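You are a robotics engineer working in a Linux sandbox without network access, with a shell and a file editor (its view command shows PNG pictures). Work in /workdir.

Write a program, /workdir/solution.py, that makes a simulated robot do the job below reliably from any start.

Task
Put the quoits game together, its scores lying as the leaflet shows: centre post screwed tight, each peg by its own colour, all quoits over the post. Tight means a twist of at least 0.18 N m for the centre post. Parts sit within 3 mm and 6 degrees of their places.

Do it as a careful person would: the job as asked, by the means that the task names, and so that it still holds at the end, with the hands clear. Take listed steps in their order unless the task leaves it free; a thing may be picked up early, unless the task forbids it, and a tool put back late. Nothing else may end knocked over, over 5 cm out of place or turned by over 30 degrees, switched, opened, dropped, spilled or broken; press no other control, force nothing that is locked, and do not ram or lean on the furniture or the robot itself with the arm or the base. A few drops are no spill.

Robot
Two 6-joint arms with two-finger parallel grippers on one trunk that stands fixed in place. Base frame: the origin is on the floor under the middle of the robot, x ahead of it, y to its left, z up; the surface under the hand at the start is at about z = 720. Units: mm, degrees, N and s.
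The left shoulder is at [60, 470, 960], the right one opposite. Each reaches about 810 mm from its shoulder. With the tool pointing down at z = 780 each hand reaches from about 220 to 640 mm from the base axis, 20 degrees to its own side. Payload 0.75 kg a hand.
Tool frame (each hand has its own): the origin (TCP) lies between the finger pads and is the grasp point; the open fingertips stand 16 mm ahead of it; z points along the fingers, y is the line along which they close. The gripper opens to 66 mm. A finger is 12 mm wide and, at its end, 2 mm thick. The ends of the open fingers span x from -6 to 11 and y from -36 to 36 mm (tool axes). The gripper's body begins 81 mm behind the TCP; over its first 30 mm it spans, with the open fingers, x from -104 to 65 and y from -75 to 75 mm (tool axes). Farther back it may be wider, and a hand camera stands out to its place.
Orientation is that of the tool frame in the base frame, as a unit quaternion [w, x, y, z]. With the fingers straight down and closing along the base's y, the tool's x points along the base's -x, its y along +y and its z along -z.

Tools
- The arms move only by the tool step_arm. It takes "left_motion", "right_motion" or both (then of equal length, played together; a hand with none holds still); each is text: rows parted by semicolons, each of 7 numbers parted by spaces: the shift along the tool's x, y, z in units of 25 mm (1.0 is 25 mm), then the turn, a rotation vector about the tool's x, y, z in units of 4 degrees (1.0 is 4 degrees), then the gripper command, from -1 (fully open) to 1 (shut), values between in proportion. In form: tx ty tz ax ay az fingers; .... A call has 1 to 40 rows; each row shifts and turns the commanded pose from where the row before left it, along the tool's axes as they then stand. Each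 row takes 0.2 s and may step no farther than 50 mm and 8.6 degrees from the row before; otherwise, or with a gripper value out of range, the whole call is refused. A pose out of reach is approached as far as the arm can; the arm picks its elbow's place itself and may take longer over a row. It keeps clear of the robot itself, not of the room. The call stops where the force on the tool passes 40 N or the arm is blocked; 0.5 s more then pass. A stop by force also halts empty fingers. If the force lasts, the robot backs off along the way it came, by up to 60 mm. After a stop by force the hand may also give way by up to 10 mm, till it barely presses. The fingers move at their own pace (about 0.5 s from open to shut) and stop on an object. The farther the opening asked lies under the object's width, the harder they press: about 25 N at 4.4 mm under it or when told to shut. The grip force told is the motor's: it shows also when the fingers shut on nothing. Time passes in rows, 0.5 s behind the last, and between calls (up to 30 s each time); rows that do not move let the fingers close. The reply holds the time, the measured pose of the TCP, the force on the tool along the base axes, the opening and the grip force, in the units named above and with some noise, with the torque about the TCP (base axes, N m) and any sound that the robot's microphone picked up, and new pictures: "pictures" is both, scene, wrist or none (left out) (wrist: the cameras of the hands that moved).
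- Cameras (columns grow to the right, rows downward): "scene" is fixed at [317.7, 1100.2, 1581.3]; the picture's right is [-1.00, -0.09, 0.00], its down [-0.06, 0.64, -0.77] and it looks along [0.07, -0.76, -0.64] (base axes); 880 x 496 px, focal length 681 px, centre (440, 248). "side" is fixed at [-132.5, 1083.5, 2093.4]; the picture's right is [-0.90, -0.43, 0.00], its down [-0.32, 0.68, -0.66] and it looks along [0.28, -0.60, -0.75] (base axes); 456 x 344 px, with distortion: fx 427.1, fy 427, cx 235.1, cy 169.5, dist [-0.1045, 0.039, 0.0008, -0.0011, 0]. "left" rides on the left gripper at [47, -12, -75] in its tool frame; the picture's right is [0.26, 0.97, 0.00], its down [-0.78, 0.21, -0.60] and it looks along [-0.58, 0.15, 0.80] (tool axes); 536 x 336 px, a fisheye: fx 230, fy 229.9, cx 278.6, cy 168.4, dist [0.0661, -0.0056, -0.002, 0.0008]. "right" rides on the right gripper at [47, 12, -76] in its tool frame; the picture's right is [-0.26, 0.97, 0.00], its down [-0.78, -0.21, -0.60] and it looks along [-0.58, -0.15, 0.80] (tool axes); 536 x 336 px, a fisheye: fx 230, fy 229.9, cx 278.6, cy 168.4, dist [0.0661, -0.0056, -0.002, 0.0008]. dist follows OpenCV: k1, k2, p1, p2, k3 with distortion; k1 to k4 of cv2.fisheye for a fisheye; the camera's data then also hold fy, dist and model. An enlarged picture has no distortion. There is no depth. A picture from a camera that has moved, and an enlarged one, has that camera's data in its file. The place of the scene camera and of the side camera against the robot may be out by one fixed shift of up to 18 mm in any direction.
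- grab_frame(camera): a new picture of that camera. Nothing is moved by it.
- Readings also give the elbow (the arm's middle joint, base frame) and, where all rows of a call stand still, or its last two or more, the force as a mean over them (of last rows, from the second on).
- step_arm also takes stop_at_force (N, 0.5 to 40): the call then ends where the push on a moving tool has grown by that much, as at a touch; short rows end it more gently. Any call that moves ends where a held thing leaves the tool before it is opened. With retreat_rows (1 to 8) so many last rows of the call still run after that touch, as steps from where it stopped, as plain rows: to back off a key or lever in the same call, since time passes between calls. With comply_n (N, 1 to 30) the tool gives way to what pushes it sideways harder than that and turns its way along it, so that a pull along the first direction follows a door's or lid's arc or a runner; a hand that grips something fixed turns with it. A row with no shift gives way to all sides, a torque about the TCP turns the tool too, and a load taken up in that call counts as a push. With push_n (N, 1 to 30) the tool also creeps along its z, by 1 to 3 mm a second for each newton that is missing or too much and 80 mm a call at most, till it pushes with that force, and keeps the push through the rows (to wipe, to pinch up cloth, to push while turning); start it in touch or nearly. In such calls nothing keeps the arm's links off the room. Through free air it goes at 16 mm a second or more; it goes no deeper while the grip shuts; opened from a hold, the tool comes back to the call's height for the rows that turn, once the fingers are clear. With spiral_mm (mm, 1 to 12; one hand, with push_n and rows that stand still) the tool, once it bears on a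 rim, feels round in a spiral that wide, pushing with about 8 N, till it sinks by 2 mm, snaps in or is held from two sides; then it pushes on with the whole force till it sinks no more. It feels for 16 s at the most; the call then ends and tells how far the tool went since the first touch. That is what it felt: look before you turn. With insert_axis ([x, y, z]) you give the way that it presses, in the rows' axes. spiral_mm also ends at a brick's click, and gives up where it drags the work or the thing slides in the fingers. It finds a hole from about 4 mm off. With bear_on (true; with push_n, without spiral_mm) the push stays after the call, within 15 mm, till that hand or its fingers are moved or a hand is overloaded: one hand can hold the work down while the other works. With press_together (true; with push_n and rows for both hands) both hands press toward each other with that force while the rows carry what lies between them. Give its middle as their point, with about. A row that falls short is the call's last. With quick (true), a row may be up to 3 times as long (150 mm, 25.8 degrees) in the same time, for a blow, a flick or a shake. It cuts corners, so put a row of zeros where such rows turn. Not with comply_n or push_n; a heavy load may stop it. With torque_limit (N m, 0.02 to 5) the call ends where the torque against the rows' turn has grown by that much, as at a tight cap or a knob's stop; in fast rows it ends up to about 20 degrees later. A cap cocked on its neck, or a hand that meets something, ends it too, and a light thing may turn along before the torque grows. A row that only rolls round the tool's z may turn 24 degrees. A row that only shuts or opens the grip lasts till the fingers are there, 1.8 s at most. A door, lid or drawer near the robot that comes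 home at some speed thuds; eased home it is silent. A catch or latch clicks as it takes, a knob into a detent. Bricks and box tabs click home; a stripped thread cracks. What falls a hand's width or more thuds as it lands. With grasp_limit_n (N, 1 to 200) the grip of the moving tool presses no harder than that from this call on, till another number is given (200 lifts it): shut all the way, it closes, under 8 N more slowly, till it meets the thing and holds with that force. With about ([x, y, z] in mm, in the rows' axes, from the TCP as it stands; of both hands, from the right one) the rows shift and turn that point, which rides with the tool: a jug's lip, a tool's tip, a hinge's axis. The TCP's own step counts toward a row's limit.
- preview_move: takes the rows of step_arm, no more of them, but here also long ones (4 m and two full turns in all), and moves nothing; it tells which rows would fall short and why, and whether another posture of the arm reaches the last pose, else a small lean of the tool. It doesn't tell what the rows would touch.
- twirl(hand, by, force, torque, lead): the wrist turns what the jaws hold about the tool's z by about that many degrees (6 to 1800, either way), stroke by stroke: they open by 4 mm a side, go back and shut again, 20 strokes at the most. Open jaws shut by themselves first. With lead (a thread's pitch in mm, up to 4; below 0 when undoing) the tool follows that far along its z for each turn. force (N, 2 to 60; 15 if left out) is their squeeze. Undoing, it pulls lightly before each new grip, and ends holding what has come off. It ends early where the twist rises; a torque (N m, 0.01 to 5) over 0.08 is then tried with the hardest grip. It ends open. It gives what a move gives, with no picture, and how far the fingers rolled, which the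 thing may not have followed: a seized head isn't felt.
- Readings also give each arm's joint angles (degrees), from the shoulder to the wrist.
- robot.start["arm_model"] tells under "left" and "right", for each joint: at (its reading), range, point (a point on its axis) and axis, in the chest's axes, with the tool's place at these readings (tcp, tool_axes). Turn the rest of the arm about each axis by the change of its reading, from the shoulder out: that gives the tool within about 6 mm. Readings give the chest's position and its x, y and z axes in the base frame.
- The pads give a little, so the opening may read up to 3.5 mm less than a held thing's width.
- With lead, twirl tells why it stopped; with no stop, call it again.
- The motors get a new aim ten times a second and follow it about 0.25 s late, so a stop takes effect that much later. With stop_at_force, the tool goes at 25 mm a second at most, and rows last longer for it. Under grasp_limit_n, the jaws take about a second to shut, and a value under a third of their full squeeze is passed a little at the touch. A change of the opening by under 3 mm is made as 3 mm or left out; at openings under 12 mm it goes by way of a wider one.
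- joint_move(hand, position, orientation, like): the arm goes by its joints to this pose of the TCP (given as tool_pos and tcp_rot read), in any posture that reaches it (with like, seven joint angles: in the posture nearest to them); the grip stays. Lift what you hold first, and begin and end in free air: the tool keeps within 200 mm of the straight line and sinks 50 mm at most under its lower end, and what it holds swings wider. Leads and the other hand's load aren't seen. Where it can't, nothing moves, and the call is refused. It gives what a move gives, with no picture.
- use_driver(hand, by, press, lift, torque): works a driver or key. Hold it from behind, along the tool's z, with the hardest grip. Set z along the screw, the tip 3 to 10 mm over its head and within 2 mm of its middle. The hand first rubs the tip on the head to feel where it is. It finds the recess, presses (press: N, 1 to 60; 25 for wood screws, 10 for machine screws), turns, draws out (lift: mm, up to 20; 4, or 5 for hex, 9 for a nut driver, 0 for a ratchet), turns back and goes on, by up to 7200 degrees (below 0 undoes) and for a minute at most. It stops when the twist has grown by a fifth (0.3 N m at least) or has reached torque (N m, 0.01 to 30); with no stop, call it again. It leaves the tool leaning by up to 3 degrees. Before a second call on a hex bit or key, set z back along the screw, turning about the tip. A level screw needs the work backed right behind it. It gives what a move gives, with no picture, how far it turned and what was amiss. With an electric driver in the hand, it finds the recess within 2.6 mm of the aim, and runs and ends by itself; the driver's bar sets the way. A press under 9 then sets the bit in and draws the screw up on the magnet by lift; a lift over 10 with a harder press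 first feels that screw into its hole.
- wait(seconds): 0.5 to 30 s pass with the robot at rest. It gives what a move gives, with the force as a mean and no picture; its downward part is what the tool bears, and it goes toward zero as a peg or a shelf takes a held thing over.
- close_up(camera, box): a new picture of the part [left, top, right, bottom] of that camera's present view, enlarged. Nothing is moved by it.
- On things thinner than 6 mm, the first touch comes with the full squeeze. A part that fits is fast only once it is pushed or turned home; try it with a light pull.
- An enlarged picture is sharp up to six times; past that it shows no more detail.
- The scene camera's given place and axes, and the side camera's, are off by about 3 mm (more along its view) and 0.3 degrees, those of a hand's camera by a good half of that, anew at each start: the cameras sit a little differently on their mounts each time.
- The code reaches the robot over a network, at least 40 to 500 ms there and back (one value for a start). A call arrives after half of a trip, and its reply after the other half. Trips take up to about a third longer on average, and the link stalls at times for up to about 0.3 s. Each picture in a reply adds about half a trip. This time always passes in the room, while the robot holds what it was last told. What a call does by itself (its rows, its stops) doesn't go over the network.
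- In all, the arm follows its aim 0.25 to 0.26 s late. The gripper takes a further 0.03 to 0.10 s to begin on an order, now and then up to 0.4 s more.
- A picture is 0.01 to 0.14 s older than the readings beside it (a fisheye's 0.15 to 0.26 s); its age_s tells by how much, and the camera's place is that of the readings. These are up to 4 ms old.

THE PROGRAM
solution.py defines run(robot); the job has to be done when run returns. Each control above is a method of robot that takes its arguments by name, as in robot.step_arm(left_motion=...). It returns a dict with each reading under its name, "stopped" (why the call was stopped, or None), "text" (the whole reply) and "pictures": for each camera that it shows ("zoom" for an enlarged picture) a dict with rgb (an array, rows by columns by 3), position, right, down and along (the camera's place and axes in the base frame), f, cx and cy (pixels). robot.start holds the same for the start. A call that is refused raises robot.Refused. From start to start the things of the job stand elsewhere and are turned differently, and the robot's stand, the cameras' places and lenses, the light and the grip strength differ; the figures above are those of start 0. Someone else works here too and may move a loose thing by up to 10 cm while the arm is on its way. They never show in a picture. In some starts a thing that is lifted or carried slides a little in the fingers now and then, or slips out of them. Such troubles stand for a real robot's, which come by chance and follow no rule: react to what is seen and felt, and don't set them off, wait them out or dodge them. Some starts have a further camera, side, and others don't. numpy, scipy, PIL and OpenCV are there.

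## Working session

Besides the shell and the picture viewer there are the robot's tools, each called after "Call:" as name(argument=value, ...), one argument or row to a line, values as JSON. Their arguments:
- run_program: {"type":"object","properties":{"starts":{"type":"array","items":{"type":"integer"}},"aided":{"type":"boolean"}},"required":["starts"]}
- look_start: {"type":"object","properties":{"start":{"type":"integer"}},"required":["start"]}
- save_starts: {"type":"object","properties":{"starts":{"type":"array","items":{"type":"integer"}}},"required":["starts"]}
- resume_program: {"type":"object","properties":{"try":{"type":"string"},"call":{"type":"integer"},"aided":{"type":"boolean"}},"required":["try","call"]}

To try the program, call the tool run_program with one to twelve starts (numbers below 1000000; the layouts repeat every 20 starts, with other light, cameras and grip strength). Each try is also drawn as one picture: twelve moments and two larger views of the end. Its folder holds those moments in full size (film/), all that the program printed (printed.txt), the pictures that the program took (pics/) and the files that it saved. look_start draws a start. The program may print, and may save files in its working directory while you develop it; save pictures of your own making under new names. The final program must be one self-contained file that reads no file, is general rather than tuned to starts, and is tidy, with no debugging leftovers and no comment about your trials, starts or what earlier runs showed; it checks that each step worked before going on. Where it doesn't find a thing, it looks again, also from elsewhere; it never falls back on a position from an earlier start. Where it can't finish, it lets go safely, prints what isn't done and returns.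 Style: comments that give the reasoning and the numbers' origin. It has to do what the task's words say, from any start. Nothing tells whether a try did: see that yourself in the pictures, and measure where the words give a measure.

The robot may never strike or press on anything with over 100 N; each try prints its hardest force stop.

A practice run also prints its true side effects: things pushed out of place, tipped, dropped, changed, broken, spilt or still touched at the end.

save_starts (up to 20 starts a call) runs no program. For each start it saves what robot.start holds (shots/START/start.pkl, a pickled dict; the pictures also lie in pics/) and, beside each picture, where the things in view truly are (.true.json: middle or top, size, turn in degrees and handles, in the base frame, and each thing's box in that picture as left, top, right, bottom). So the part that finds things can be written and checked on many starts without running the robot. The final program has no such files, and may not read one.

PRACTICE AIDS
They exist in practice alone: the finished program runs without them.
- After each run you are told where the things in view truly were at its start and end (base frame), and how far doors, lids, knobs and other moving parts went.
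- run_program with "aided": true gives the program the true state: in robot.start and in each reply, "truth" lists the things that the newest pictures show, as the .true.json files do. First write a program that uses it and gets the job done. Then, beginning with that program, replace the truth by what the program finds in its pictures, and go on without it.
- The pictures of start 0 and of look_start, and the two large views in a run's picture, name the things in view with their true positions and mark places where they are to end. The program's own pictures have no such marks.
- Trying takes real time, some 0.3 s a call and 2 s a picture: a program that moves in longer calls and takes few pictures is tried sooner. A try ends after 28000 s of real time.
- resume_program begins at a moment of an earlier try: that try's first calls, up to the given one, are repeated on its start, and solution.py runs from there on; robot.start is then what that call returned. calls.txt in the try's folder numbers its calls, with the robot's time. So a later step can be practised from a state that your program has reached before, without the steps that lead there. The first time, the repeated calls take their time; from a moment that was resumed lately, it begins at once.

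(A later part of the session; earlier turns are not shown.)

```bash
cd /workdir && sed -n '/^SCREW/,$p' runs/011_start0/dbg.txt | cut -c1-450 | grep -v -e '^  look' -e '^  err' -e '^lift'
```

```text
SCREW
down 18 None [0.7, -0.2, 2.4]
   at [ 0.99  0.51 17.35  0.12 -0.03  0.08]
down 12 None [1.3, -1.6, 1.3]
   at [ 1.08 -0.29 11.81  0.09 -0.04  0.08]
down 7 None [1.0, -1.4, 1.7]
   at [ 1.18 -0.53  7.4   0.09 -0.07  0.1 ]
clock: 263.9 | left_tool_pos: [398.2, 186.7, 832.3] | left_tcp_rot: [0.003, 0.974, 0.226, 0.021] | left_contact_force: [0.8, -0.4, 0.4] | left_mean force: [0.87, -0.77, -0.29] | left_ft_torque: [0.03, 0.09, 0.01] | left_width: 59.5 | left_grip_force: 0.1 | left_joint angles: [40.7, 26.6, 0.0, 97.8, -2.1, 53.8, -111.9] | left_elbow: [202.0, 348.0, 1202.1] | right_tool_pos: [299.8, -533.0, 997.2] | right_tcp_rot: [0.002, 0.019, 0.999, 0.041 it turn
   post [-0.28  0.59  2.68  0.67 -0.02  0.1 ] tool [  3.28   2.54 112.78 -61.92 168.39   0.08] 59.5 163.17
seated [-0.29  0.32 -1.82  0.31 -0.9  -0.  ]
TAKE red peg left 0.0 [   0.7     2.45   67.98  109.3  -142.44   -0.01] [13.7  37.41 86.19 -0.   56.4  88.7 ]
closed 18.6 25.3 None
in hand [ 0.46  0.18  1.31  1.26 -0.39  0.  ]
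PLANT
down 18 None [0.7, -0.3, 1.6]
   at [-0.67  0.68 20.08 -0.83  0.14 -0.07]
down 12 None [5.0, -4.2, 7.0]
   at [-0.24  2.81 13.52 -0.27  0.18  0.16]
down 6 None [4.4, -4.2, 9.6]
   at [-0.45  3.45 13.75 -0.96  1.13  0.06]
down -4 None [5.5, -3.3, 8.8]
   at [ 0.37  5.79 14.36 -1.36  1.2   0.33]
seated [0. 0. 0. 0. 0. 0.]
TAKE blue peg left 0.0 [   1.3     2.18   67.99   89.81 -155.55   -0.09] [ 1.17 35.14 90.43 -0.   54.42 61.17]
closed 18.6 24.8 None
in hand [ 0.47  0.28  1.25  1.65 -4.21 -0.01]
PLANT
down 18 None [0.7, -1.1, 2.1]
   at [ 0.38 -0.52 18.08 -0.72 -0.54  0.44]
down 12 None [-0.9, 0.0, 3.9]
   at [-0.41 -0.57 12.79 -1.44 -0.58  0.6 ]
down 6 None [0.4, 0.2, 7.2]
   at [ 0.45  0.87  8.62  0.36  1.   -0.1 ]
down -4 None [0.6, -0.6, 10.4]
   at [-0.16  1.26  1.55 -0.48  2.67  0.07]
seated [-0.12  0.9   1.04 -0.48  2.85  0.  ]
TAKE green peg left 0.0 [   2.57    0.07   67.98   -0.   -179.51    0.79] [19.81 40.29 80.68 -0.   59.03 19.81]
closed 18.6 25.0 None
in hand [ 1.49  0.04  0.26  5.25 -6.27  0.09]
PLANT
down 18 None [0.8, -1.7, 1.5]
   at [-0.5  -0.   18.16 -0.4   0.52  0.04]
down 12 None [3.3, -6.3, 8.7]
   at [-0.2   0.6  14.02 -0.22  0.57  0.22]
down 6 None [-1.2, 0.2, 13.4]
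   at [-2.07  1.67 15.41  0.88  2.05  0.31]
down -4 None [3.2, -4.2, 15.3]
   at [12.1   1.03 12.34  0.34 -2.1   0.23]
seated [0. 0. 0. 0. 0. 0.]
TAKE yellow peg left 0.0 [   2.53   -0.     67.99    0.   -179.77   -0.03] [ 7.8  36.   88.71  0.   55.3   7.8 ]
closed 18.6 25.0 None
in hand [ 0.4   0.31  1.78  1.43 -9.41 -0.  ]
PLANT
down 18 None [-0.5, -0.9, 2.1]
   at [-0.15 -0.86 16.96 -0.75  0.1   0.3 ]
down 12 None [-2.6, -0.3, 4.7]
   at [-2.56  0.35 12.22 -0.42  0.83  0.16]
down 6 None [-1.3, -0.5, 13.7]
   at [-1.55  0.27 12.9  -0.1   2.68  0.02]
down -4 None [8.4, -4.8, 16.5]
   at [15.   -0.28  8.18 -0.28 -2.07 -0.23]
seated [ 1.9  -1.56 16.48 -0.14 -5.92  0.  ]
TAKE quoit 1 right 0.0 [   2.51    0.02    9.5    -0.   -179.92    0.22] [ 28.2   36.2  104.39  -0.    39.4   28.2 ]
closed 40.0 0.0 None
in hand [-0.42  0.05  0.26 -0.08  0.69 -0.  ]
SET DOWN quoit 1 [389.99 -30.01 725.98] [53.24 57.46 59.52 -0.18 62.97 -6.68]
down None
TAKE quoit 1 left 1.0 [ -0.07  -0.34  10.99 134.88 103.52 -17.85] [57.51 57.36 60.86 -4.38 47.2  15.08]
closed 43.0 0.1 None
in hand [ 0.2  -0.24  0.24  0.2   0.35 -0.05]
RING
down 50 None [1.4, -1.4, 2.7] 43.2
   at [ 1.06 -0.55 50.16 -0.11  0.23  0.17]
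down 0 None [-0.2, -0.4, 2.9] 43.2
   at [ 1.35 -0.7   0.67 -0.08  0.21  0.53]
seated [ 0.  0. 31.  0.  0.  0.]
TAKE quoit 2 right 0.0 [   1.78    1.77   10.11   68.86 -166.25    0.02] [ 35.69  24.37 131.34  -0.    24.29  -9.31]
closed 41.9 0.1 None
in hand [-0.33 -0.12 -0.01  0.02  1.35  0.  ]
SET DOWN quoit 2 [329.99 -30.01 725.98] [58.41 50.73 73.35  0.02 55.85 13.4 ]
down None
TAKE quoit 2 left 0.0 [   1.26   -2.15    9.78  -90.   -155.88    0.19] [60.77 60.7  52.75 -0.   66.55  0.77]
SETBACK the quoit 2 is not where it was
TAKE quoit 2 left 0.0 [  1.26  -2.15   9.66  89.99 155.87  -0.19] [60.25 61.39 51.31 -0.   67.3   0.25]
SETBACK the quoit 2 is not where it was
TAKE quoit 2 left 0.0 [  1.26  -2.15   9.58  89.99 155.87  -0.18] [60.79 61.1  51.89 -0.   67.01  0.79]
SETBACK the quoit 2 is not where it was
TAKE quoit 3 right 1.0 [  0.17   0.34  11.26 -83.4  144.43  10.74] [  7.68  45.43  85.77  18.21  40.95 -65.31]
```

```bash
cd /workdir && ls -la . parts src runs && wc -l parts/* && cat parts/p1_geometry.py parts/p2_shapes.py
```

```text
.:
total 40
drwxr-xr-x  9 agent agent 4096 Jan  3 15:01 .
drwxr-xr-x 22 root  root  4096 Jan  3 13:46 ..
drwxr-xr-x  2 agent agent 4096 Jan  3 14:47 parts
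drwxr-xr-x  2 agent agent 4096 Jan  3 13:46 pics
drwxr-xr-x 17 agent agent 4096 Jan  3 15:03 runs
drwxr-xr-x 22 agent agent 4096 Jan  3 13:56 shots
-rw-r--r--  1 agent agent  369 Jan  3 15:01 solution.py
drwxr-xr-x  3 agent agent 4096 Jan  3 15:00 src
drwxr-xr-x  3 agent agent 4096 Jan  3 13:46 start0
drwxr-xr-x  2 agent agent 4096 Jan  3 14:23 v

parts:
total 96
drwxr-xr-x 2 agent agent  4096 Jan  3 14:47 .
drwxr-xr-x 9 agent agent  4096 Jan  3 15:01 ..
-rw-r--r-- 1 agent agent  4948 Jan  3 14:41 p1_geometry.py
-rw-r--r-- 1 agent agent 11631 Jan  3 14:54 p2_shapes.py
-rw-r--r-- 1 agent agent 12279 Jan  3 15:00 p3_vision.py
-rw-r--r-- 1 agent agent 16914 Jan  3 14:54 p4_world.py
-rw-r--r-- 1 agent agent 12202 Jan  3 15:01 p5_arm.py
-rw-r--r-- 1 agent agent 10515 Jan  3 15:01 p6_plan.py
-rw-r--r-- 1 agent agent 12164 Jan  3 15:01 p7_job.py

runs:
total 68
drwxr-xr-x 17 agent agent 4096 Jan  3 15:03 .
drwxr-xr-x  9 agent agent 4096 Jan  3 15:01 ..
drwxr-xr-x  4 agent agent 4096 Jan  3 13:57 002_start2
drwxr-xr-x  4 agent agent 4096 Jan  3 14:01 003_start2
drwxr-xr-x  4 agent agent 4096 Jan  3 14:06 004_start0
drwxr-xr-x  4 agent agent 4096 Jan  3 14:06 004_start5
drwxr-xr-x  4 agent agent 4096 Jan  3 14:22 005_start3
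drwxr-xr-x  5 agent agent 4096 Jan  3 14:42 006_start0
drwxr-xr-x  5 agent agent 4096 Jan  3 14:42 006_start12
drwxr-xr-x  5 agent agent 4096 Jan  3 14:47 007_start0
drwxr-xr-x  5 agent agent 4096 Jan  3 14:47 007_start12
drwxr-xr-x  5 agent agent 4096 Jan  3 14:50 008_start0
drwxr-xr-x  5 agent agent 4096 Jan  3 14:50 008_start12
drwxr-xr-x  4 agent agent 4096 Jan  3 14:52 009_start0
drwxr-xr-x  4 agent agent 4096 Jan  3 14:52 009_start5
drwxr-xr-x  5 agent agent 4096 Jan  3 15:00 010_start0
drwxr-xr-x  5 agent agent 4096 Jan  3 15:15 011_start0

src:
total 80
drwxr-xr-x 3 agent agent 4096 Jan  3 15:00 .
drwxr-xr-x 9 agent agent 4096 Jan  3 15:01 ..
drwxr-xr-x 2 agent agent 4096 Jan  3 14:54 __pycache__
-rw-r--r-- 1 agent agent  733 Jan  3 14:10 cam.py
-rw-r--r-- 1 agent agent  614 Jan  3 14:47 core.py
-rw-r--r-- 1 agent agent  428 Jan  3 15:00 crop.py
-rw-r--r-- 1 agent agent 4159 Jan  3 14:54 dev.py
-rw-r--r-- 1 agent agent  551 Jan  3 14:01 dv.py
-rw-r--r-- 1 agent agent 1655 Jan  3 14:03 kin.py
-rw-r--r-- 1 agent agent  773 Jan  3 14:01 mont.py
-rw-r--r-- 1 agent agent 1674 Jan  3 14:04 mot.py
-rw-r--r-- 1 agent agent  330 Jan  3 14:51 replay.py
-rw-r--r-- 1 agent agent  266 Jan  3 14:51 sol_dev.py
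-rw-r--r-- 1 agent agent  796 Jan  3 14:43 t_cls.py
-rw-r--r-- 1 agent agent  636 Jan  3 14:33 t_fing.py
-rw-r--r-- 1 agent agent 3710 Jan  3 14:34 t_fing2.py
-rw-r--r-- 1 agent agent 2138 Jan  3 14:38 t_world.py
-rw-r--r-- 1 agent agent 5153 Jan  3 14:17 vis0.py
  151 parts/p1_geometry.py
  231 parts/p2_shapes.py
  202 parts/p3_vision.py
  331 parts/p4_world.py
  239 parts/p5_arm.py
  177 parts/p6_plan.py
  251 parts/p7_job.py
 1582 total
import collections
import functools
import itertools

import cv2
import numpy as np
from scipy.spatial import ConvexHull
from scipy.spatial.transform import Rotation

# ---------------------------------------------------------------------------------------------
# Poses and arm kinematics. Poses are 4 x 4 matrices, lengths are mm and angles degrees.
# ---------------------------------------------------------------------------------------------

UP = np.array([0.0, 0.0, 1.0])


def rot(vector):
    return cv2.Rodrigues(np.radians(np.asarray(vector, float)))[0]


def rotvec(R):
    """Rotation vector of R. The short formula loses its axis near a half turn."""
    v = np.array([R[2, 1] - R[1, 2], R[0, 2] - R[2, 0], R[1, 0] - R[0, 1]]) / 2
    sine, cosine = np.linalg.norm(v), (np.trace(R) - 1) / 2
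    if cosine < -0.9:
        return Rotation.from_matrix(R).as_rotvec(degrees=True)
    return np.degrees(v * (np.arctan2(sine, cosine) / sine if sine > 1e-9 else 1.0))


def rx(angle):
    return rot((angle, 0, 0))


def ry(angle):
    return rot((0, angle, 0))


def rz(angle):
    return rot((0, 0, angle))


def pose(R=np.eye(3), p=(0, 0, 0)):
    T = np.eye(4)
    T[:3, :3], T[:3, 3] = R, p
    return T


def shift(x=0.0, y=0.0, z=0.0):
    return pose(p=(x, y, z))


def inv(T):
    return pose(T[:3, :3].T, -T[:3, :3].T @ T[:3, 3])


def apply(T, points):
    return np.asarray(points) @ T[:3, :3].T + T[:3, 3]


def twist(six):
    return pose(rot(six[3:]), six[:3])


def untwist(T):
    return np.concatenate([T[:3, 3], rotvec(T[:3, :3])])


def adjoint(T):
    """Carries a twist from the frame T into the frame in which T is given."""
    R = T[:3, :3]
    return np.block([[R, np.radians(np.cross(T[:3, 3], R.T).T)], [0 * R, R]])


def unit(v):
    return v / (np.linalg.norm(v, axis=-1, keepdims=True) + 1e-12)


def distance(A, B):
    return np.linalg.norm(A[:3, 3] - B[:3, 3])


def heading(v):
    return np.degrees(np.arctan2(v[1], v[0]))


def wrap(angle):
    return (angle + 180) % 360 - 180


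def angle_between(a, b):
    return np.degrees(np.arccos(np.clip(unit(a) @ unit(b), -1, 1)))


def turn_onto(a, b):
    """The least rotation that takes direction a to direction b."""
    return rot(unit(np.cross(a, b)) * angle_between(a, b))


def looking_down(yaw, lean=0.0, cant=0.0):
    """Tool axes with the fingers down and the hand camera looking toward yaw. The fingers lean
    toward yaw by lean, and sideways (about the tool's x) by cant."""
    return rz(yaw) @ ry(-lean) @ np.diag([-1.0, 1.0, -1.0]) @ rx(cant)


class Kinematics:
    """Closed form for one arm: waist, shoulder, elbow and a spherical wrist, elbow up."""

    TOOL_IN_LINK = np.array([[0, 0, 1], [0, 1, 0], [-1, 0, 0.0]])

    def __init__(self, model, chest):
        points, at = np.array(model["point"]), model["at"]
        upper = points[3] - points[1]
        self.shoulder = points[1] + chest
        self.side = np.sign(model["axis"][0][2])  # the left arm's waist and rolls count backward
        self.upper = np.linalg.norm(upper)
        self.fore = np.linalg.norm(points[5] - points[3])
        self.hand = np.linalg.norm(model["tcp"] - points[5])
        forward = rz(self.side * at[0])[:, 0]
        self.crank = np.degrees(np.arctan2(upper @ forward, upper[2])) - at[1]
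        self.low, self.high = np.delete(model["range"], 2, axis=0).T  # the third joint is a dummy
        self.stretch = self.upper + self.fore

    def forward(self, q):
        waist = rz(self.side * q[0])
        fore = waist @ ry(q[1] + q[2] - 90)
        hand = fore @ rx(self.side * q[3]) @ ry(q[4]) @ rx(self.side * q[5])
        p = (self.shoulder + waist @ ry(q[1] + self.crank)[:, 2] * self.upper
             + fore[:, 0] * self.fore + hand[:, 0] * self.hand)
        return pose(hand @ self.TOOL_IN_LINK, p)

    def wrist(self, T):
        """The wrist's centre, from the shoulder."""
        return T[:3, 3] - self.hand * T[:3, 2] - self.shoulder

    def inverse(self, T, spare=0.1):
        """Joint angles for T. A wrist beyond the arm's stretch less spare is drawn in to that."""
        w = self.wrist(T)
        d = min(np.linalg.norm(w), self.stretch - spare)
        a, b = self.upper, self.fore
        azimuth = heading(w)
        rise = np.degrees(np.arctan2(np.hypot(w[0], w[1]), w[2])
                          - np.arccos(np.clip((a * a + d * d - b * b) / (2 * a * d), -1, 1)))
        bend = np.degrees(np.arccos(np.clip((d * d - a * a - b * b) / (2 * a * b), -1, 1)))
        M = (rz(azimuth) @ ry(rise + bend - 90)).T @ T[:3, :3] @ self.TOOL_IN_LINK.T
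        roll, pitch, spin = np.degrees([np.arctan2(M[1, 0], -M[2, 0]),
                                        np.arccos(np.clip(M[0, 0], -1, 1)),
                                        np.arctan2(M[0, 1], M[0, 2])])
        return np.array([self.side * azimuth, rise - self.crank, bend + self.crank,
                         self.side * roll, pitch, self.side * spin])


# ---------------------------------------------------------------------------------------------
# Shapes of the kit and of the gripper, measured in enlarged pictures.
# ---------------------------------------------------------------------------------------------

BAR_HALF, BAR_WIDTH, BAR_HEIGHT = 140.0, 44.0, 24.0
NOTCH_HALF = 22.6        # the half-lap joint leaves 0.6 mm a side
STUD_TOP = 38.0          # over the table; the stud is an M8 bolt
STUD_PITCH = 1.25
HOLE_AT, HOLE_RADIUS = 118.0, 7.5
LABEL_FROM, LABEL_TO = 66.0, 106.0
POST_RADIUS, POST_LENGTH = 13.0, 103.0
PEG_RADIUS, PEG_LENGTH, TENON_RADIUS, TENON_LENGTH = 10.0, 86.0, 7.0, 15.0
RING_RADIUS, ROPE_RADIUS = 34.0, 7.0
RACK_HALF = 105.0
LEAFLET_HALF, LEAFLET_DEPTH, LEAFLET_HEIGHT = 210.0, 193.0, 265.0
FINGERTIP = 16.0         # ahead of the TCP
FULL_OPENING = 66.0
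COLOURS = ("red", "blue", "green", "yellow")

# What lies on the inner side of an edge: a colour, or a step in brightness.
KINDS = ("table", "paper", "wood", "post") + COLOURS + ("lighter", "darker")
NO_EDGE = -1


class Shape:
    """Edge samples to match with pictures, and convex solids for hiding and for clearance.

    A sample lies between two faces. It is an outline where just one of them faces the camera,
    and a crease or a printed mark where both do; each case has its own kind or none."""

    def __init__(self):
        self.rows, self.solids, self.cloud = [], [], np.zeros((0, 3))
        self.marks = []      # (colour, point) for patches by which the thing is first found
        self.round = False   # the same at any turn about its z
        self.roughness = 0.3  # mm by which its real outline may stray from the model's

    def add(self, points, along, normal1, normal2, inward, outline=None, crease=None, twin=(0, 0, 0)):
        """twin leads to a parallel edge that blurs into this one when the two are seen close."""
        kinds = [KINDS.index(k) if k else NO_EDGE for k in (outline, crease)]
        columns = (points, along, normal1, normal2, inward, twin, kinds)
        self.rows.append(np.hstack([np.broadcast_to(c, (len(points), np.shape(c)[-1])) for c in columns]))

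    def line(self, a, b, *faces, step=4.0, **kinds):
        a, b = np.array(a, float), np.array(b, float)
        length = np.linalg.norm(b - a)
        s = np.linspace(1.5, length - 1.5, max(2, int(length / step)))  # corners are rounded by blur
        self.add(a + s[:, None] * unit(b - a), unit(b - a), *faces, **kinds)

    def hole(self, x, radius):
        a = np.linspace(0, 2 * np.pi, int(2.6 * radius), endpoint=False)
        out = np.column_stack([np.cos(a), np.sin(a), 0 * a])
        self.add(out * radius + (x, 0, BAR_HEIGHT), np.cross(UP, out), UP, UP, -out, crease="darker")

    def revolve(self, profile, kind, sides=48):
        """A surface of revolution about z; profile is (r, z) points with the solid on their left."""
        profile, half, self.round = np.array(profile, float), np.pi / sides, True
        self.marks.append((kind, UP * (profile[:, 1].min() + profile[:, 1].max()) / 2))

        def ring(r, z, turn=0.0):
            a = np.arange(sides) * 2 * half + turn
            return np.column_stack([r * np.cos(a), r * np.sin(a), np.full(sides, z)])

        steps = np.diff(profile, axis=0)
        normals = unit(steps[:, ::-1] * (1, -1))
        for i, (step, normal) in enumerate(zip(steps, normals)):
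            count = max(1, round(np.linalg.norm(step) / 3))
            for s in (np.arange(count) + 0.5) / count:
                self.add(ring(*profile[i] + s * step), unit(ring(*step)), ring(*normal, -half),
                         ring(*normal, half), -ring(*normal), outline=kind)
            if i:
                self.add(ring(*profile[i], half), np.cross(UP, ring(1, 0, half)), ring(*normals[i - 1], half),
                         ring(*normal, half), -unit(ring(*normals[i - 1] + normal, half)), outline=kind)

    def solid(self, corners, spacing=12.0):
        """Adds the convex hull of the corners, and points on its faces at about that spacing."""
        corners = np.array(corners, float)
        hull = ConvexHull(corners)
        self.solids.append(np.unique(hull.equations.round(6), axis=0))
        points = []
        for a, b, c in corners[hull.simplices]:
            n = int(max(np.linalg.norm(d) for d in (a - b, b - c, c - a)) * 2 / spacing) + 1
            i, j = np.array([(i, j) for i in range(n + 1) for j in range(n + 1 - i)]).T / n
            points.append(a + i[:, None] * (b - a) + j[:, None] * (c - a))
        points = np.vstack(points)
        points = points[np.unique(np.floor(points / spacing), axis=0, return_index=True)[1]]
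        self.cloud = np.vstack([self.cloud, corners, points])

    def box(self, xs, ys, zs, **options):
        self.solid(list(itertools.product(xs, ys, zs)), **options)

    def drum(self, radius, z0, z1):
        a = np.arange(12) * np.pi / 6
        r = radius * 1.02  # a twelve-sided prism that straddles the circle
        self.solid([(r * np.cos(t), r * np.sin(t), z) for t in a for z in (z0, z1)])

    def done(self):
        self.samples = np.vstack(self.rows) if self.rows else np.zeros((0, 20))
        self.middle = (self.cloud.min(0) + self.cloud.max(0)) / 2
        self.size = np.linalg.norm(self.cloud - self.middle, axis=1).max()
        return self

    def edges(self, eye):
        """The edges seen from eye: points, tangents, inward directions, twins and kinds."""
        s = self.samples
        view = eye - s[:, :3]
        front1, front2 = (s[:, 6:9] * view).sum(1) > 0, (s[:, 9:12] * view).sum(1) > 0
        steep = (s[:, 6:9] * unit(view)).sum(1) > 0.3  # seen flatter, marks run into each other
        kinds = np.select([front1 != front2, front2 & steep], [s[:, 18], s[:, 19]], NO_EDGE).astype(int)
        keep = kinds != NO_EDGE
        s, view = s[keep], view[keep]
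        across = unit(np.cross(s[:, 3:6], view))
        across *= np.where((across * s[:, 12:15]).sum(1) < 0, -1, 1)[:, None]
        return s[:, :3], s[:, 3:6], across, s[:, 15:18] * front2[keep, None], kinds[keep]


def plank(shape, half, top_spans, foot_spans):
    """Outline of a wooden plank lying on z = 0, its long edges only within the given spans."""
    y, z = BAR_WIDTH / 2, BAR_HEIGHT
    for sign in (-1, 1):
        side, end = np.array([0.0, sign, 0]), np.array([sign, 0.0, 0])
        tops = [((a, sign * y), (b, sign * y), side) for a, b in top_spans]
        feet = [((a, sign * y), (b, sign * y), side) for a, b in foot_spans]
        tip = [((sign * half, -y), (sign * half, y), end)]
        for a, b, face in tops + tip:
            shape.line((*a, z), (*b, z), UP, face, -face, outline="wood", crease="lighter", twin=-z * UP)
        for a, b, face in feet + tip:
            shape.line((*a, 0), (*b, 0), -UP, face, UP, outline="wood", twin=z * UP)


def bar_shape(lower, colours):
    """A cross bar along x, with colours[0] on its -x arm. The lower one is notched from above."""
    shape, y, z = Shape(), BAR_WIDTH / 2, BAR_HEIGHT
    inner = [(-LABEL_FROM, -NOTCH_HALF), (NOTCH_HALF, LABEL_FROM)] if lower else [(-LABEL_FROM, LABEL_FROM)]
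    arms = [(-BAR_HALF, -NOTCH_HALF), (NOTCH_HALF, BAR_HALF)]
    # Beside a label only 2 mm of wood show, too little for a clean edge.
    plank(shape, BAR_HALF, inner + [(-BAR_HALF, -LABEL_TO), (LABEL_TO, BAR_HALF)], arms)
    for sign, colour, arm in zip((-1, 1), colours, arms):
        out = np.array([sign, 0.0, 0])
        shape.hole(sign * HOLE_AT, HOLE_RADIUS)
        for x, inward in ((LABEL_FROM, out), (LABEL_TO, -out)):
            shape.line((sign * x, 2 - y, z), (sign * x, y - 2, z), UP, UP, inward, crease=colour, step=2.5)
        shape.box(arm, (-y, y), (0, z))
        shape.marks.append((colour, out * (LABEL_FROM + LABEL_TO) / 2 + z * UP))
    if lower:
        shape.box((-NOTCH_HALF, NOTCH_HALF), (-y, y), (0, z / 2))
        shape.drum(4, z / 2, STUD_TOP)
    else:
        shape.box((-NOTCH_HALF, NOTCH_HALF), (-y, y), (z / 2, z))
        shape.hole(0, 4.8)
    return shape.done()


def rack_shape():
    shape, span = Shape(), [(-RACK_HALF, RACK_HALF)]
    plank(shape, RACK_HALF, span, span)
    shape.box(span[0], (-BAR_WIDTH / 2, BAR_WIDTH / 2), (0, BAR_HEIGHT))
    return shape.done()


def dome(radius, top):
    a = np.radians([0, 22, 45, 68, 90])
    return list(zip(radius * np.cos(a), top - radius + radius * np.sin(a)))


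def post_shape():
    """z runs from the flat end, which has the nut, to the dome."""
    shape = Shape()
    shape.revolve([(0, 0), (POST_RADIUS, 0)] + dome(POST_RADIUS, POST_LENGTH), "post")
    shape.drum(POST_RADIUS, 0, POST_LENGTH)
    return shape.done()


def peg_shape(colour):
    """z runs from the tenon's end to the dome."""
    shape = Shape()
    shape.revolve([(0, TENON_LENGTH), (PEG_RADIUS, TENON_LENGTH)] + dome(PEG_RADIUS, PEG_LENGTH), colour)
    shape.drum(PEG_RADIUS, TENON_LENGTH, PEG_LENGTH)
    shape.drum(TENON_RADIUS, 0, TENON_LENGTH)
    return shape.done()


def ring_shape():
    """A quoit about z, centred. The twisted strands show a mean outline 0.6 mm within their crests."""
    shape, a, r = Shape(), np.radians(np.arange(0, 391, 30)), ROPE_RADIUS - 0.6
    shape.revolve(list(zip(RING_RADIUS + r * np.cos(a), r * np.sin(a))), "wood")
    shape.drum(RING_RADIUS + ROPE_RADIUS, -ROPE_RADIUS, ROPE_RADIUS)
    shape.marks.append(("table", 0 * UP))
    shape.roughness = 1.0
    return shape.done()


def leaflet_shape():
    """The origin is the middle of the sheet's lower edge; the sheet leans back along +x."""
    shape, top = Shape(), np.array([LEAFLET_DEPTH, 0, LEAFLET_HEIGHT])
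    face, side = unit(np.cross(top, (0, 1, 0))), np.array([0.0, LEAFLET_HALF, 0])
    shape.line(-side, side, face, face, top, crease="paper", step=8)
    for end in (-side, side):
        shape.line(end, end + 0.5 * top, face, face, -end, crease="paper", step=8)
    shape.solid([end + p for end in (-side, side) for p in (0 * top, top, top * (1, 0, 0))], spacing=60)
    return shape.done()


# A finger is a wedge. At its tip and then per mm back from it: its -x side, its +x side, and its
# inner and outer faces (counted outward from half the opening).
FINGER_AT_TIP = np.array([-1.8, 7.8, 0.0, 2.8])
FINGER_SLOPES = np.array([-0.35, 0.21, 0.10, 0.41])


@functools.lru_cache(maxsize=None)
def gripper_shape(opening):
    """The gripper in its tool frame. Only the finger ends have edges: they locate the camera."""
    shape = Shape()
    for sign in (-1, 1):
        def corners(back):
            x0, x1, inner, outer = FINGER_AT_TIP + back * FINGER_SLOPES
            return np.array([(x, sign * (opening / 2 + y), FINGERTIP - back) for x in (x0, x1) for y in (inner, outer)])

        tip, mid, out = corners(0), corners(30), np.array([0.0, sign, 0])
        facing = np.array([1.0, 0, -1])  # toward the camera
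        shape.line(tip[3], corners(22)[3], facing, facing, (-1, -sign, 0), crease="darker", step=1.5)
        shape.line(tip[0], tip[2], facing, facing, out - UP, crease="darker", step=1.2)
        shape.line(tip[0], mid[0], facing, facing, out + (1, 0, 0), crease="darker", step=1.5)
        shape.solid(np.vstack([tip, corners(62)]), spacing=8)
        shape.box((-24, 22), sign * (opening / 2 + np.array([6, 46])), (-81, -46))  # its root
    shape.box((-38, 34), (-76, 76), (-115, -81), spacing=14)     # rails
    shape.box((30, 65), (-24, 24), (-90, -63), spacing=14)       # hand camera, on either side
    shape.box((-115, -38), (-24, 24), (-147, -95), spacing=20)   # bracket opposite the camera
    shape.box((-36, 36), (-36, 36), (-235, -115), spacing=24)    # wrist
    return shape.done()
```

```bash
cd /workdir && cat parts/p3_vision.py
```

```text
# ---------------------------------------------------------------------------------------------
# Reading a hand camera's picture.
# ---------------------------------------------------------------------------------------------

def ramp(value, zero, one):
    return np.clip((value - zero) / (one - zero), 0, 1)


def sample(image, pixels):
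    """Bilinear look-up at any array of pixels; zero outside the picture."""
    flat = pixels.reshape(-1, 2).astype(np.float32)
    rows = -(-len(flat) // 4096)  # cv2.remap takes at most 32767 a side
    grid = np.resize(flat, (rows, min(len(flat), 4096), 2))
    values = cv2.remap(image, grid, None, cv2.INTER_LINEAR, borderMode=cv2.BORDER_CONSTANT)
    return values.reshape(-1, *image.shape[2:])[:len(flat)].reshape(pixels.shape[:-1] + image.shape[2:])


def blocked(eye, points, planes, margin):
    """Which sight lines from eye to the points pass through a convex solid grown by margin."""
    start = planes[:, :3] @ eye + planes[:, 3] - margin
    rate = (points - eye) @ planes[:, :3].T
    crossing = -start / np.where(abs(rate) < 1e-9, 1e-9, rate)
    enter = np.where(rate < 0, crossing, 0).max(1)
    leave = np.where(rate >= 0, crossing, 1).min(1)
    return np.maximum(enter, 0) < np.minimum(leave, 1)


def camera_pose(data):
    u, _, v = np.linalg.svd(np.column_stack([data["right"], data["down"], data["along"]]))
    return pose(u @ v, data["position"])


# A shape's pose in the camera's frame, the picture's normal equations (H, g) for a twist of that
# pose, the number of edge samples in view, and the share of them that fit.
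Fit = collections.namedtuple("Fit", "pose H g in_view quality")


class Picture:
    """One picture, with a map for each colour of the kit and a map of where it shows the room."""

    TABLE_TINT = np.array([-0.14, 0.08])  # log(R/G), log(B/G) of the table under neutral light

    def __init__(self, data):
        self.focal = np.array([data["f"], data.get("fy", data["f"])])
        self.centre = np.array([data["cx"], data["cy"]]) - 0.5
        self.fisheye = data["dist"] if data.get("model") == "fisheye" else None
        self.image = cv2.GaussianBlur(data["rgb"].astype(np.float32), (0, 0), 0.8)
        self.clear = np.ones(self.image.shape[:2], np.float32)

    def project(self, points):
        z = points[..., 2]
        if self.fisheye is None:
            gain = 1 / np.maximum(z, 1e-3)
        else:
            r = np.hypot(points[..., 0], points[..., 1]) + 1e-9
            angle = np.arctan2(r, z)
            a2, k = np.minimum(angle ** 2, 2.0), self.fisheye
            gain = angle * (1 + a2 * (k[0] + a2 * (k[1] + a2 * (k[2] + a2 * k[3])))) / r
        return points[..., :2] * gain[..., None] * self.focal + self.centre

    def rays(self, pixels):
        flat = (pixels - self.centre) / self.focal
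        if self.fisheye is None:
            return unit(np.concatenate([flat, np.ones_like(flat[..., :1])], -1))
        angles = np.linspace(0, 1.4, 200)
        radii = (self.project(np.column_stack([np.sin(angles), 0 * angles, np.cos(angles)]))[:, 0]
                 - self.centre[0]) / self.focal[0]
        angle = np.interp(np.linalg.norm(flat, axis=-1, keepdims=True), radii, angles)
        return np.concatenate([unit(flat) * np.sin(angle), np.cos(angle)], -1)

    def mask(self, tool, fingers):
        """Marks the fingers (tool: their frame in the camera's) and the lens's black rim."""
        height, width = self.clear.shape
        grid = np.stack(np.meshgrid(np.arange(1.5, width, 4), np.arange(1.5, height, 4)), -1)
        rays = self.rays(grid).reshape(-1, 3)
        hidden = rays[:, 2] < np.cos(np.radians(62))
        for planes in fingers:
            hidden |= blocked(inv(tool)[:3, 3], apply(inv(tool), rays * 200), planes, 0.8)
        small = (~hidden).reshape(grid.shape[:2]).astype(np.float32)
        self.clear = cv2.erode(cv2.resize(small, (width, height)), np.ones((3, 3)), borderValue=0)

    def classify(self, tint):
        """Makes the colour maps and returns the table's tint, from which they all are counted:
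        that takes out the camera's colour cast. The limits lie midway between the kit's colours."""
        logs = np.log(cv2.GaussianBlur(self.image, (0, 0), 0.7) + 6)
        chroma = logs[..., [0, 2]] - logs[..., [1]]
        light = self.image.max(2)
        some = chroma[::4, ::4][(self.clear[::4, ::4] > 0.9) & (light[::4, ::4] > 60)]
        for _ in range(5):
            near = some[np.linalg.norm(some - tint, axis=1) < 0.11]
            if len(near) > 300:
                tint = np.clip(np.median(near, axis=0), self.TABLE_TINT - 0.14, self.TABLE_TINT + 0.14)
        a, b = np.moveaxis(chroma - tint, 2, 0)
        glare, white = ramp(light, 215, 250), ramp(self.image.min(2), 215, 238)
        warm = ramp(a - b + 0.24 * glare, 0.44, 0.60) * (1 - white)  # colours pale as they clip
        maps = {
            "table": ramp(np.hypot(a, b), 0.19, 0.11) * ramp(light, 35, 55) * (1 - white),
            "paper": np.maximum(ramp(a - b, 0.12, 0.22) * ramp(a - b, 0.62, 0.5) * ramp(light, 85, 115), white),
            "wood": warm * ramp(a + 0.1 * glare, 0.05, 0.15) * ramp(a, 0.75, 0.6) * ramp(b, -0.95, -0.75),
            "post": warm * ramp(a, 0.40, 0.50) * ramp(a, 1.0, 0.85) * ramp(b, -0.9, -0.75),
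            "red": ramp(a, 0.60, 0.76),
            "blue": ramp(b - a, 0.22, 0.36),
            "green": ramp(a, -0.1, -0.22) * ramp(b, -0.2, -0.35),
            "yellow": ramp(b + 0.6 * a, -0.42, -0.54) * ramp(a, -0.1, 0.05),
        }
        self.maps = [maps[kind].astype(np.float32) for kind in KINDS[:-2]]
        self.grey = self.image.mean(2) + 4
        return tint

    def contrast(self, kind, inside, outside):
        """How well pairs of pixels show an edge of that kind between them, from 0 to 1."""
        if kind < len(self.maps):
            return sample(self.maps[kind], inside) * (1 - sample(self.maps[kind], outside))
        ratio = (sample(self.grey, inside) + 1) / (sample(self.grey, outside) + 1)
        return ramp(ratio, 1.04, 1.16) if KINDS[kind] == "lighter" else ramp(ratio, 0.85, 0.65)

    def agreement(self, shape, M, moves, gap):
        """How well the shape at M (in the camera's frame), shifted by each of the moves, lies on
        its colours, tested gap mm to both sides of its edges. Each colour counts alike, so that
        the labels tell the bars' ends apart. Hidden edges count as a quarter."""
        points, _, across, _, kinds = shape.edges(inv(M)[:3, 3])
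        total, groups = np.zeros(len(moves)), [k for k in set(kinds) if k < len(self.maps)]
        for kind in groups:
            chosen = np.flatnonzero(kinds == kind)
            chosen = chosen[::len(chosen) // 40 + 1]
            inside, outside = (self.project(apply(M, points[chosen] + d * across[chosen]) + moves[:, None])
                               for d in (gap, -gap))
            known = sample(self.clear, inside) * sample(self.clear, outside)
            total += (known * self.contrast(kind, inside, outside) + (1 - known) * 0.25).mean(1)
        return total / max(len(groups), 1)

    def trace(self, shape, M, reach, visible):
        """Seeks each edge of the shape at M up to reach pixels to its sides. Returns the kinds of
        the samples in view and, for those found: point, pixel, normal in the picture and kind."""
        points, along, across, twins, kinds = shape.edges(inv(M)[:3, 3])
        pixels = self.project(apply(M, points))
        tangent = unit(self.project(apply(M, points + 0.3 * along)) - pixels)
        normal = tangent[:, ::-1] * (1, -1)
        normal *= np.sign(((self.project(apply(M, points + 0.3 * across)) - pixels) * normal).sum(1))[:, None]
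        apart = abs(((self.project(apply(M, points + twins)) - pixels) * normal).sum(1))
        keep = np.flatnonzero(((apart == 0) | (apart > 3.5)) & visible(points, pixels))
        keep = keep[np.unique(pixels[keep] // 2, axis=0, return_index=True)[1]]  # closer ones tell nothing new
        if not len(keep):
            return kinds[keep], points[keep], pixels[keep], normal[keep], kinds[keep]
        points, pixels, tangent, normal, kinds = (v[keep] for v in (points, pixels, tangent, normal, kinds))
        steps = np.arange(-reach - 1, reach + 1.01, 0.5)
        across_edge = pixels[:, None] + steps[:, None] * normal[:, None]
        profile = sum(sample(self.image, across_edge + d * tangent[:, None]) for d in (-1, 0, 1)) / 3
        slope = np.linalg.norm(profile[:, 2:] - profile[:, :-2], axis=2)
        before, here, after = slope[:, :-2], slope[:, 1:-1], slope[:, 2:]
        merit = here * (here >= before) * (here > after) * (here > 5) * np.exp(-0.5 * (steps[2:-2] / (reach + 1)) ** 2)
        for kind in set(kinds):  # 2.5 px from an edge even a soft lens shows the true colour
            rows = kinds == kind
            at, side = across_edge[rows, 2:-2], 2.5 * normal[rows, None]
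            # Gloss can wash out a paint's colour, so there any edge will do for want of a better.
            least = 0.2 if KINDS[kind] in COLOURS + ("post",) else 0.0
            merit[rows] *= np.maximum(ramp(self.contrast(kind, at + side, at - side), 0.2, 0.6), least)
        best = np.arange(len(merit)), merit.argmax(1)
        bend = np.minimum(before[best] - 2 * here[best] + after[best], -1e-6)
        offset = steps[2:-2][best[1]] + 0.25 * (before[best] - after[best]) / bend
        found = merit[best] > 0
        return kinds, points[found], (pixels + offset[:, None] * normal)[found], normal[found], kinds[found]

    def fit(self, shape, M, spread, visible, reaches):
        """Refines the pose M, known with the covariance spread, on the picture's edges.

        Each kind of edge may be displaced as a whole (blur and glare do that). A sample is taken
        to be good to 0.5 px, several times its noise, as neighbours share their errors."""
        guess, bias, n = M, np.zeros(len(KINDS)), len(KINDS)
        prior = np.zeros((6 + n, 6 + n))
        prior[:6, :6], prior[6:, 6:] = np.linalg.inv(spread), np.eye(n) / 0.35 ** 2
        nudges = [twist(0.01 * e) for e in np.eye(6)]
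        for reach in reaches:
            in_view, points, pixels, normal, kinds = self.trace(shape, M, reach, visible)
            if len(points) < 12:
                return Fit(M, None, None, len(in_view), 0.0)
            rough = shape.roughness * self.focal[0] / np.linalg.norm(apply(M, points), axis=1)
            for limit in reach / np.array([2.0, 3.0, 4.0]):
                base, *moved = [((self.project(apply(T, points)) - pixels) * normal).sum(1)
                                for T in [M] + [M @ nudge for nudge in nudges]]
                J = np.column_stack([(m - base) / 0.01 for m in moved] + [np.eye(n)[kinds]])
                miss = base + bias[kinds]
                weight = 1 / (1 + miss ** 2 / (limit ** 2 + rough ** 2)) ** 2 / (0.5 ** 2 + rough ** 2)
                H, g = J.T @ (J * weight[:, None]), J.T @ (weight * miss)
                step = -np.linalg.solve(H + prior, g + prior @ np.concatenate([untwist(inv(guess) @ M), bias]))
                M, bias = M @ twist(step[:6]), bias + step[6:]
        g = g + H @ step
        mix = H[:6, 6:] @ np.linalg.inv(H[6:, 6:] + prior[6:, 6:])
        # Labels and holes get an equal say: a bar shifted along itself still fits its long edges.
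        # Creases show only in some light and get none.
        due, met = np.bincount(in_view, minlength=n), np.bincount(kinds[abs(miss) < 0.9 + rough], minlength=n)
        say = np.minimum(due, 24) * (np.arange(n) != KINDS.index("lighter"))
        return Fit(M, H[:6, :6] - mix @ H[6:, :6], g[:6] - mix @ (g[6:] + prior[6:, 6:] @ bias),
                   len(in_view), say @ (met / np.maximum(due, 1)) / max(say.sum(), 1))

    def blobs(self, kind, least=12):
        """Rays to the middles of the patches of one colour, the largest first."""
        patches = ((self.maps[KINDS.index(kind)] * self.clear) > 0.5).astype(np.uint8)
        patches = cv2.morphologyEx(patches, cv2.MORPH_OPEN, np.ones((3, 3)))
        _, _, stats, middles = cv2.connectedComponentsWithStats(patches)
        order = [i for i in np.argsort(-stats[:, cv2.CC_STAT_AREA]) if i and stats[i, cv2.CC_STAT_AREA] >= least]
        return self.rays(middles[order])
```

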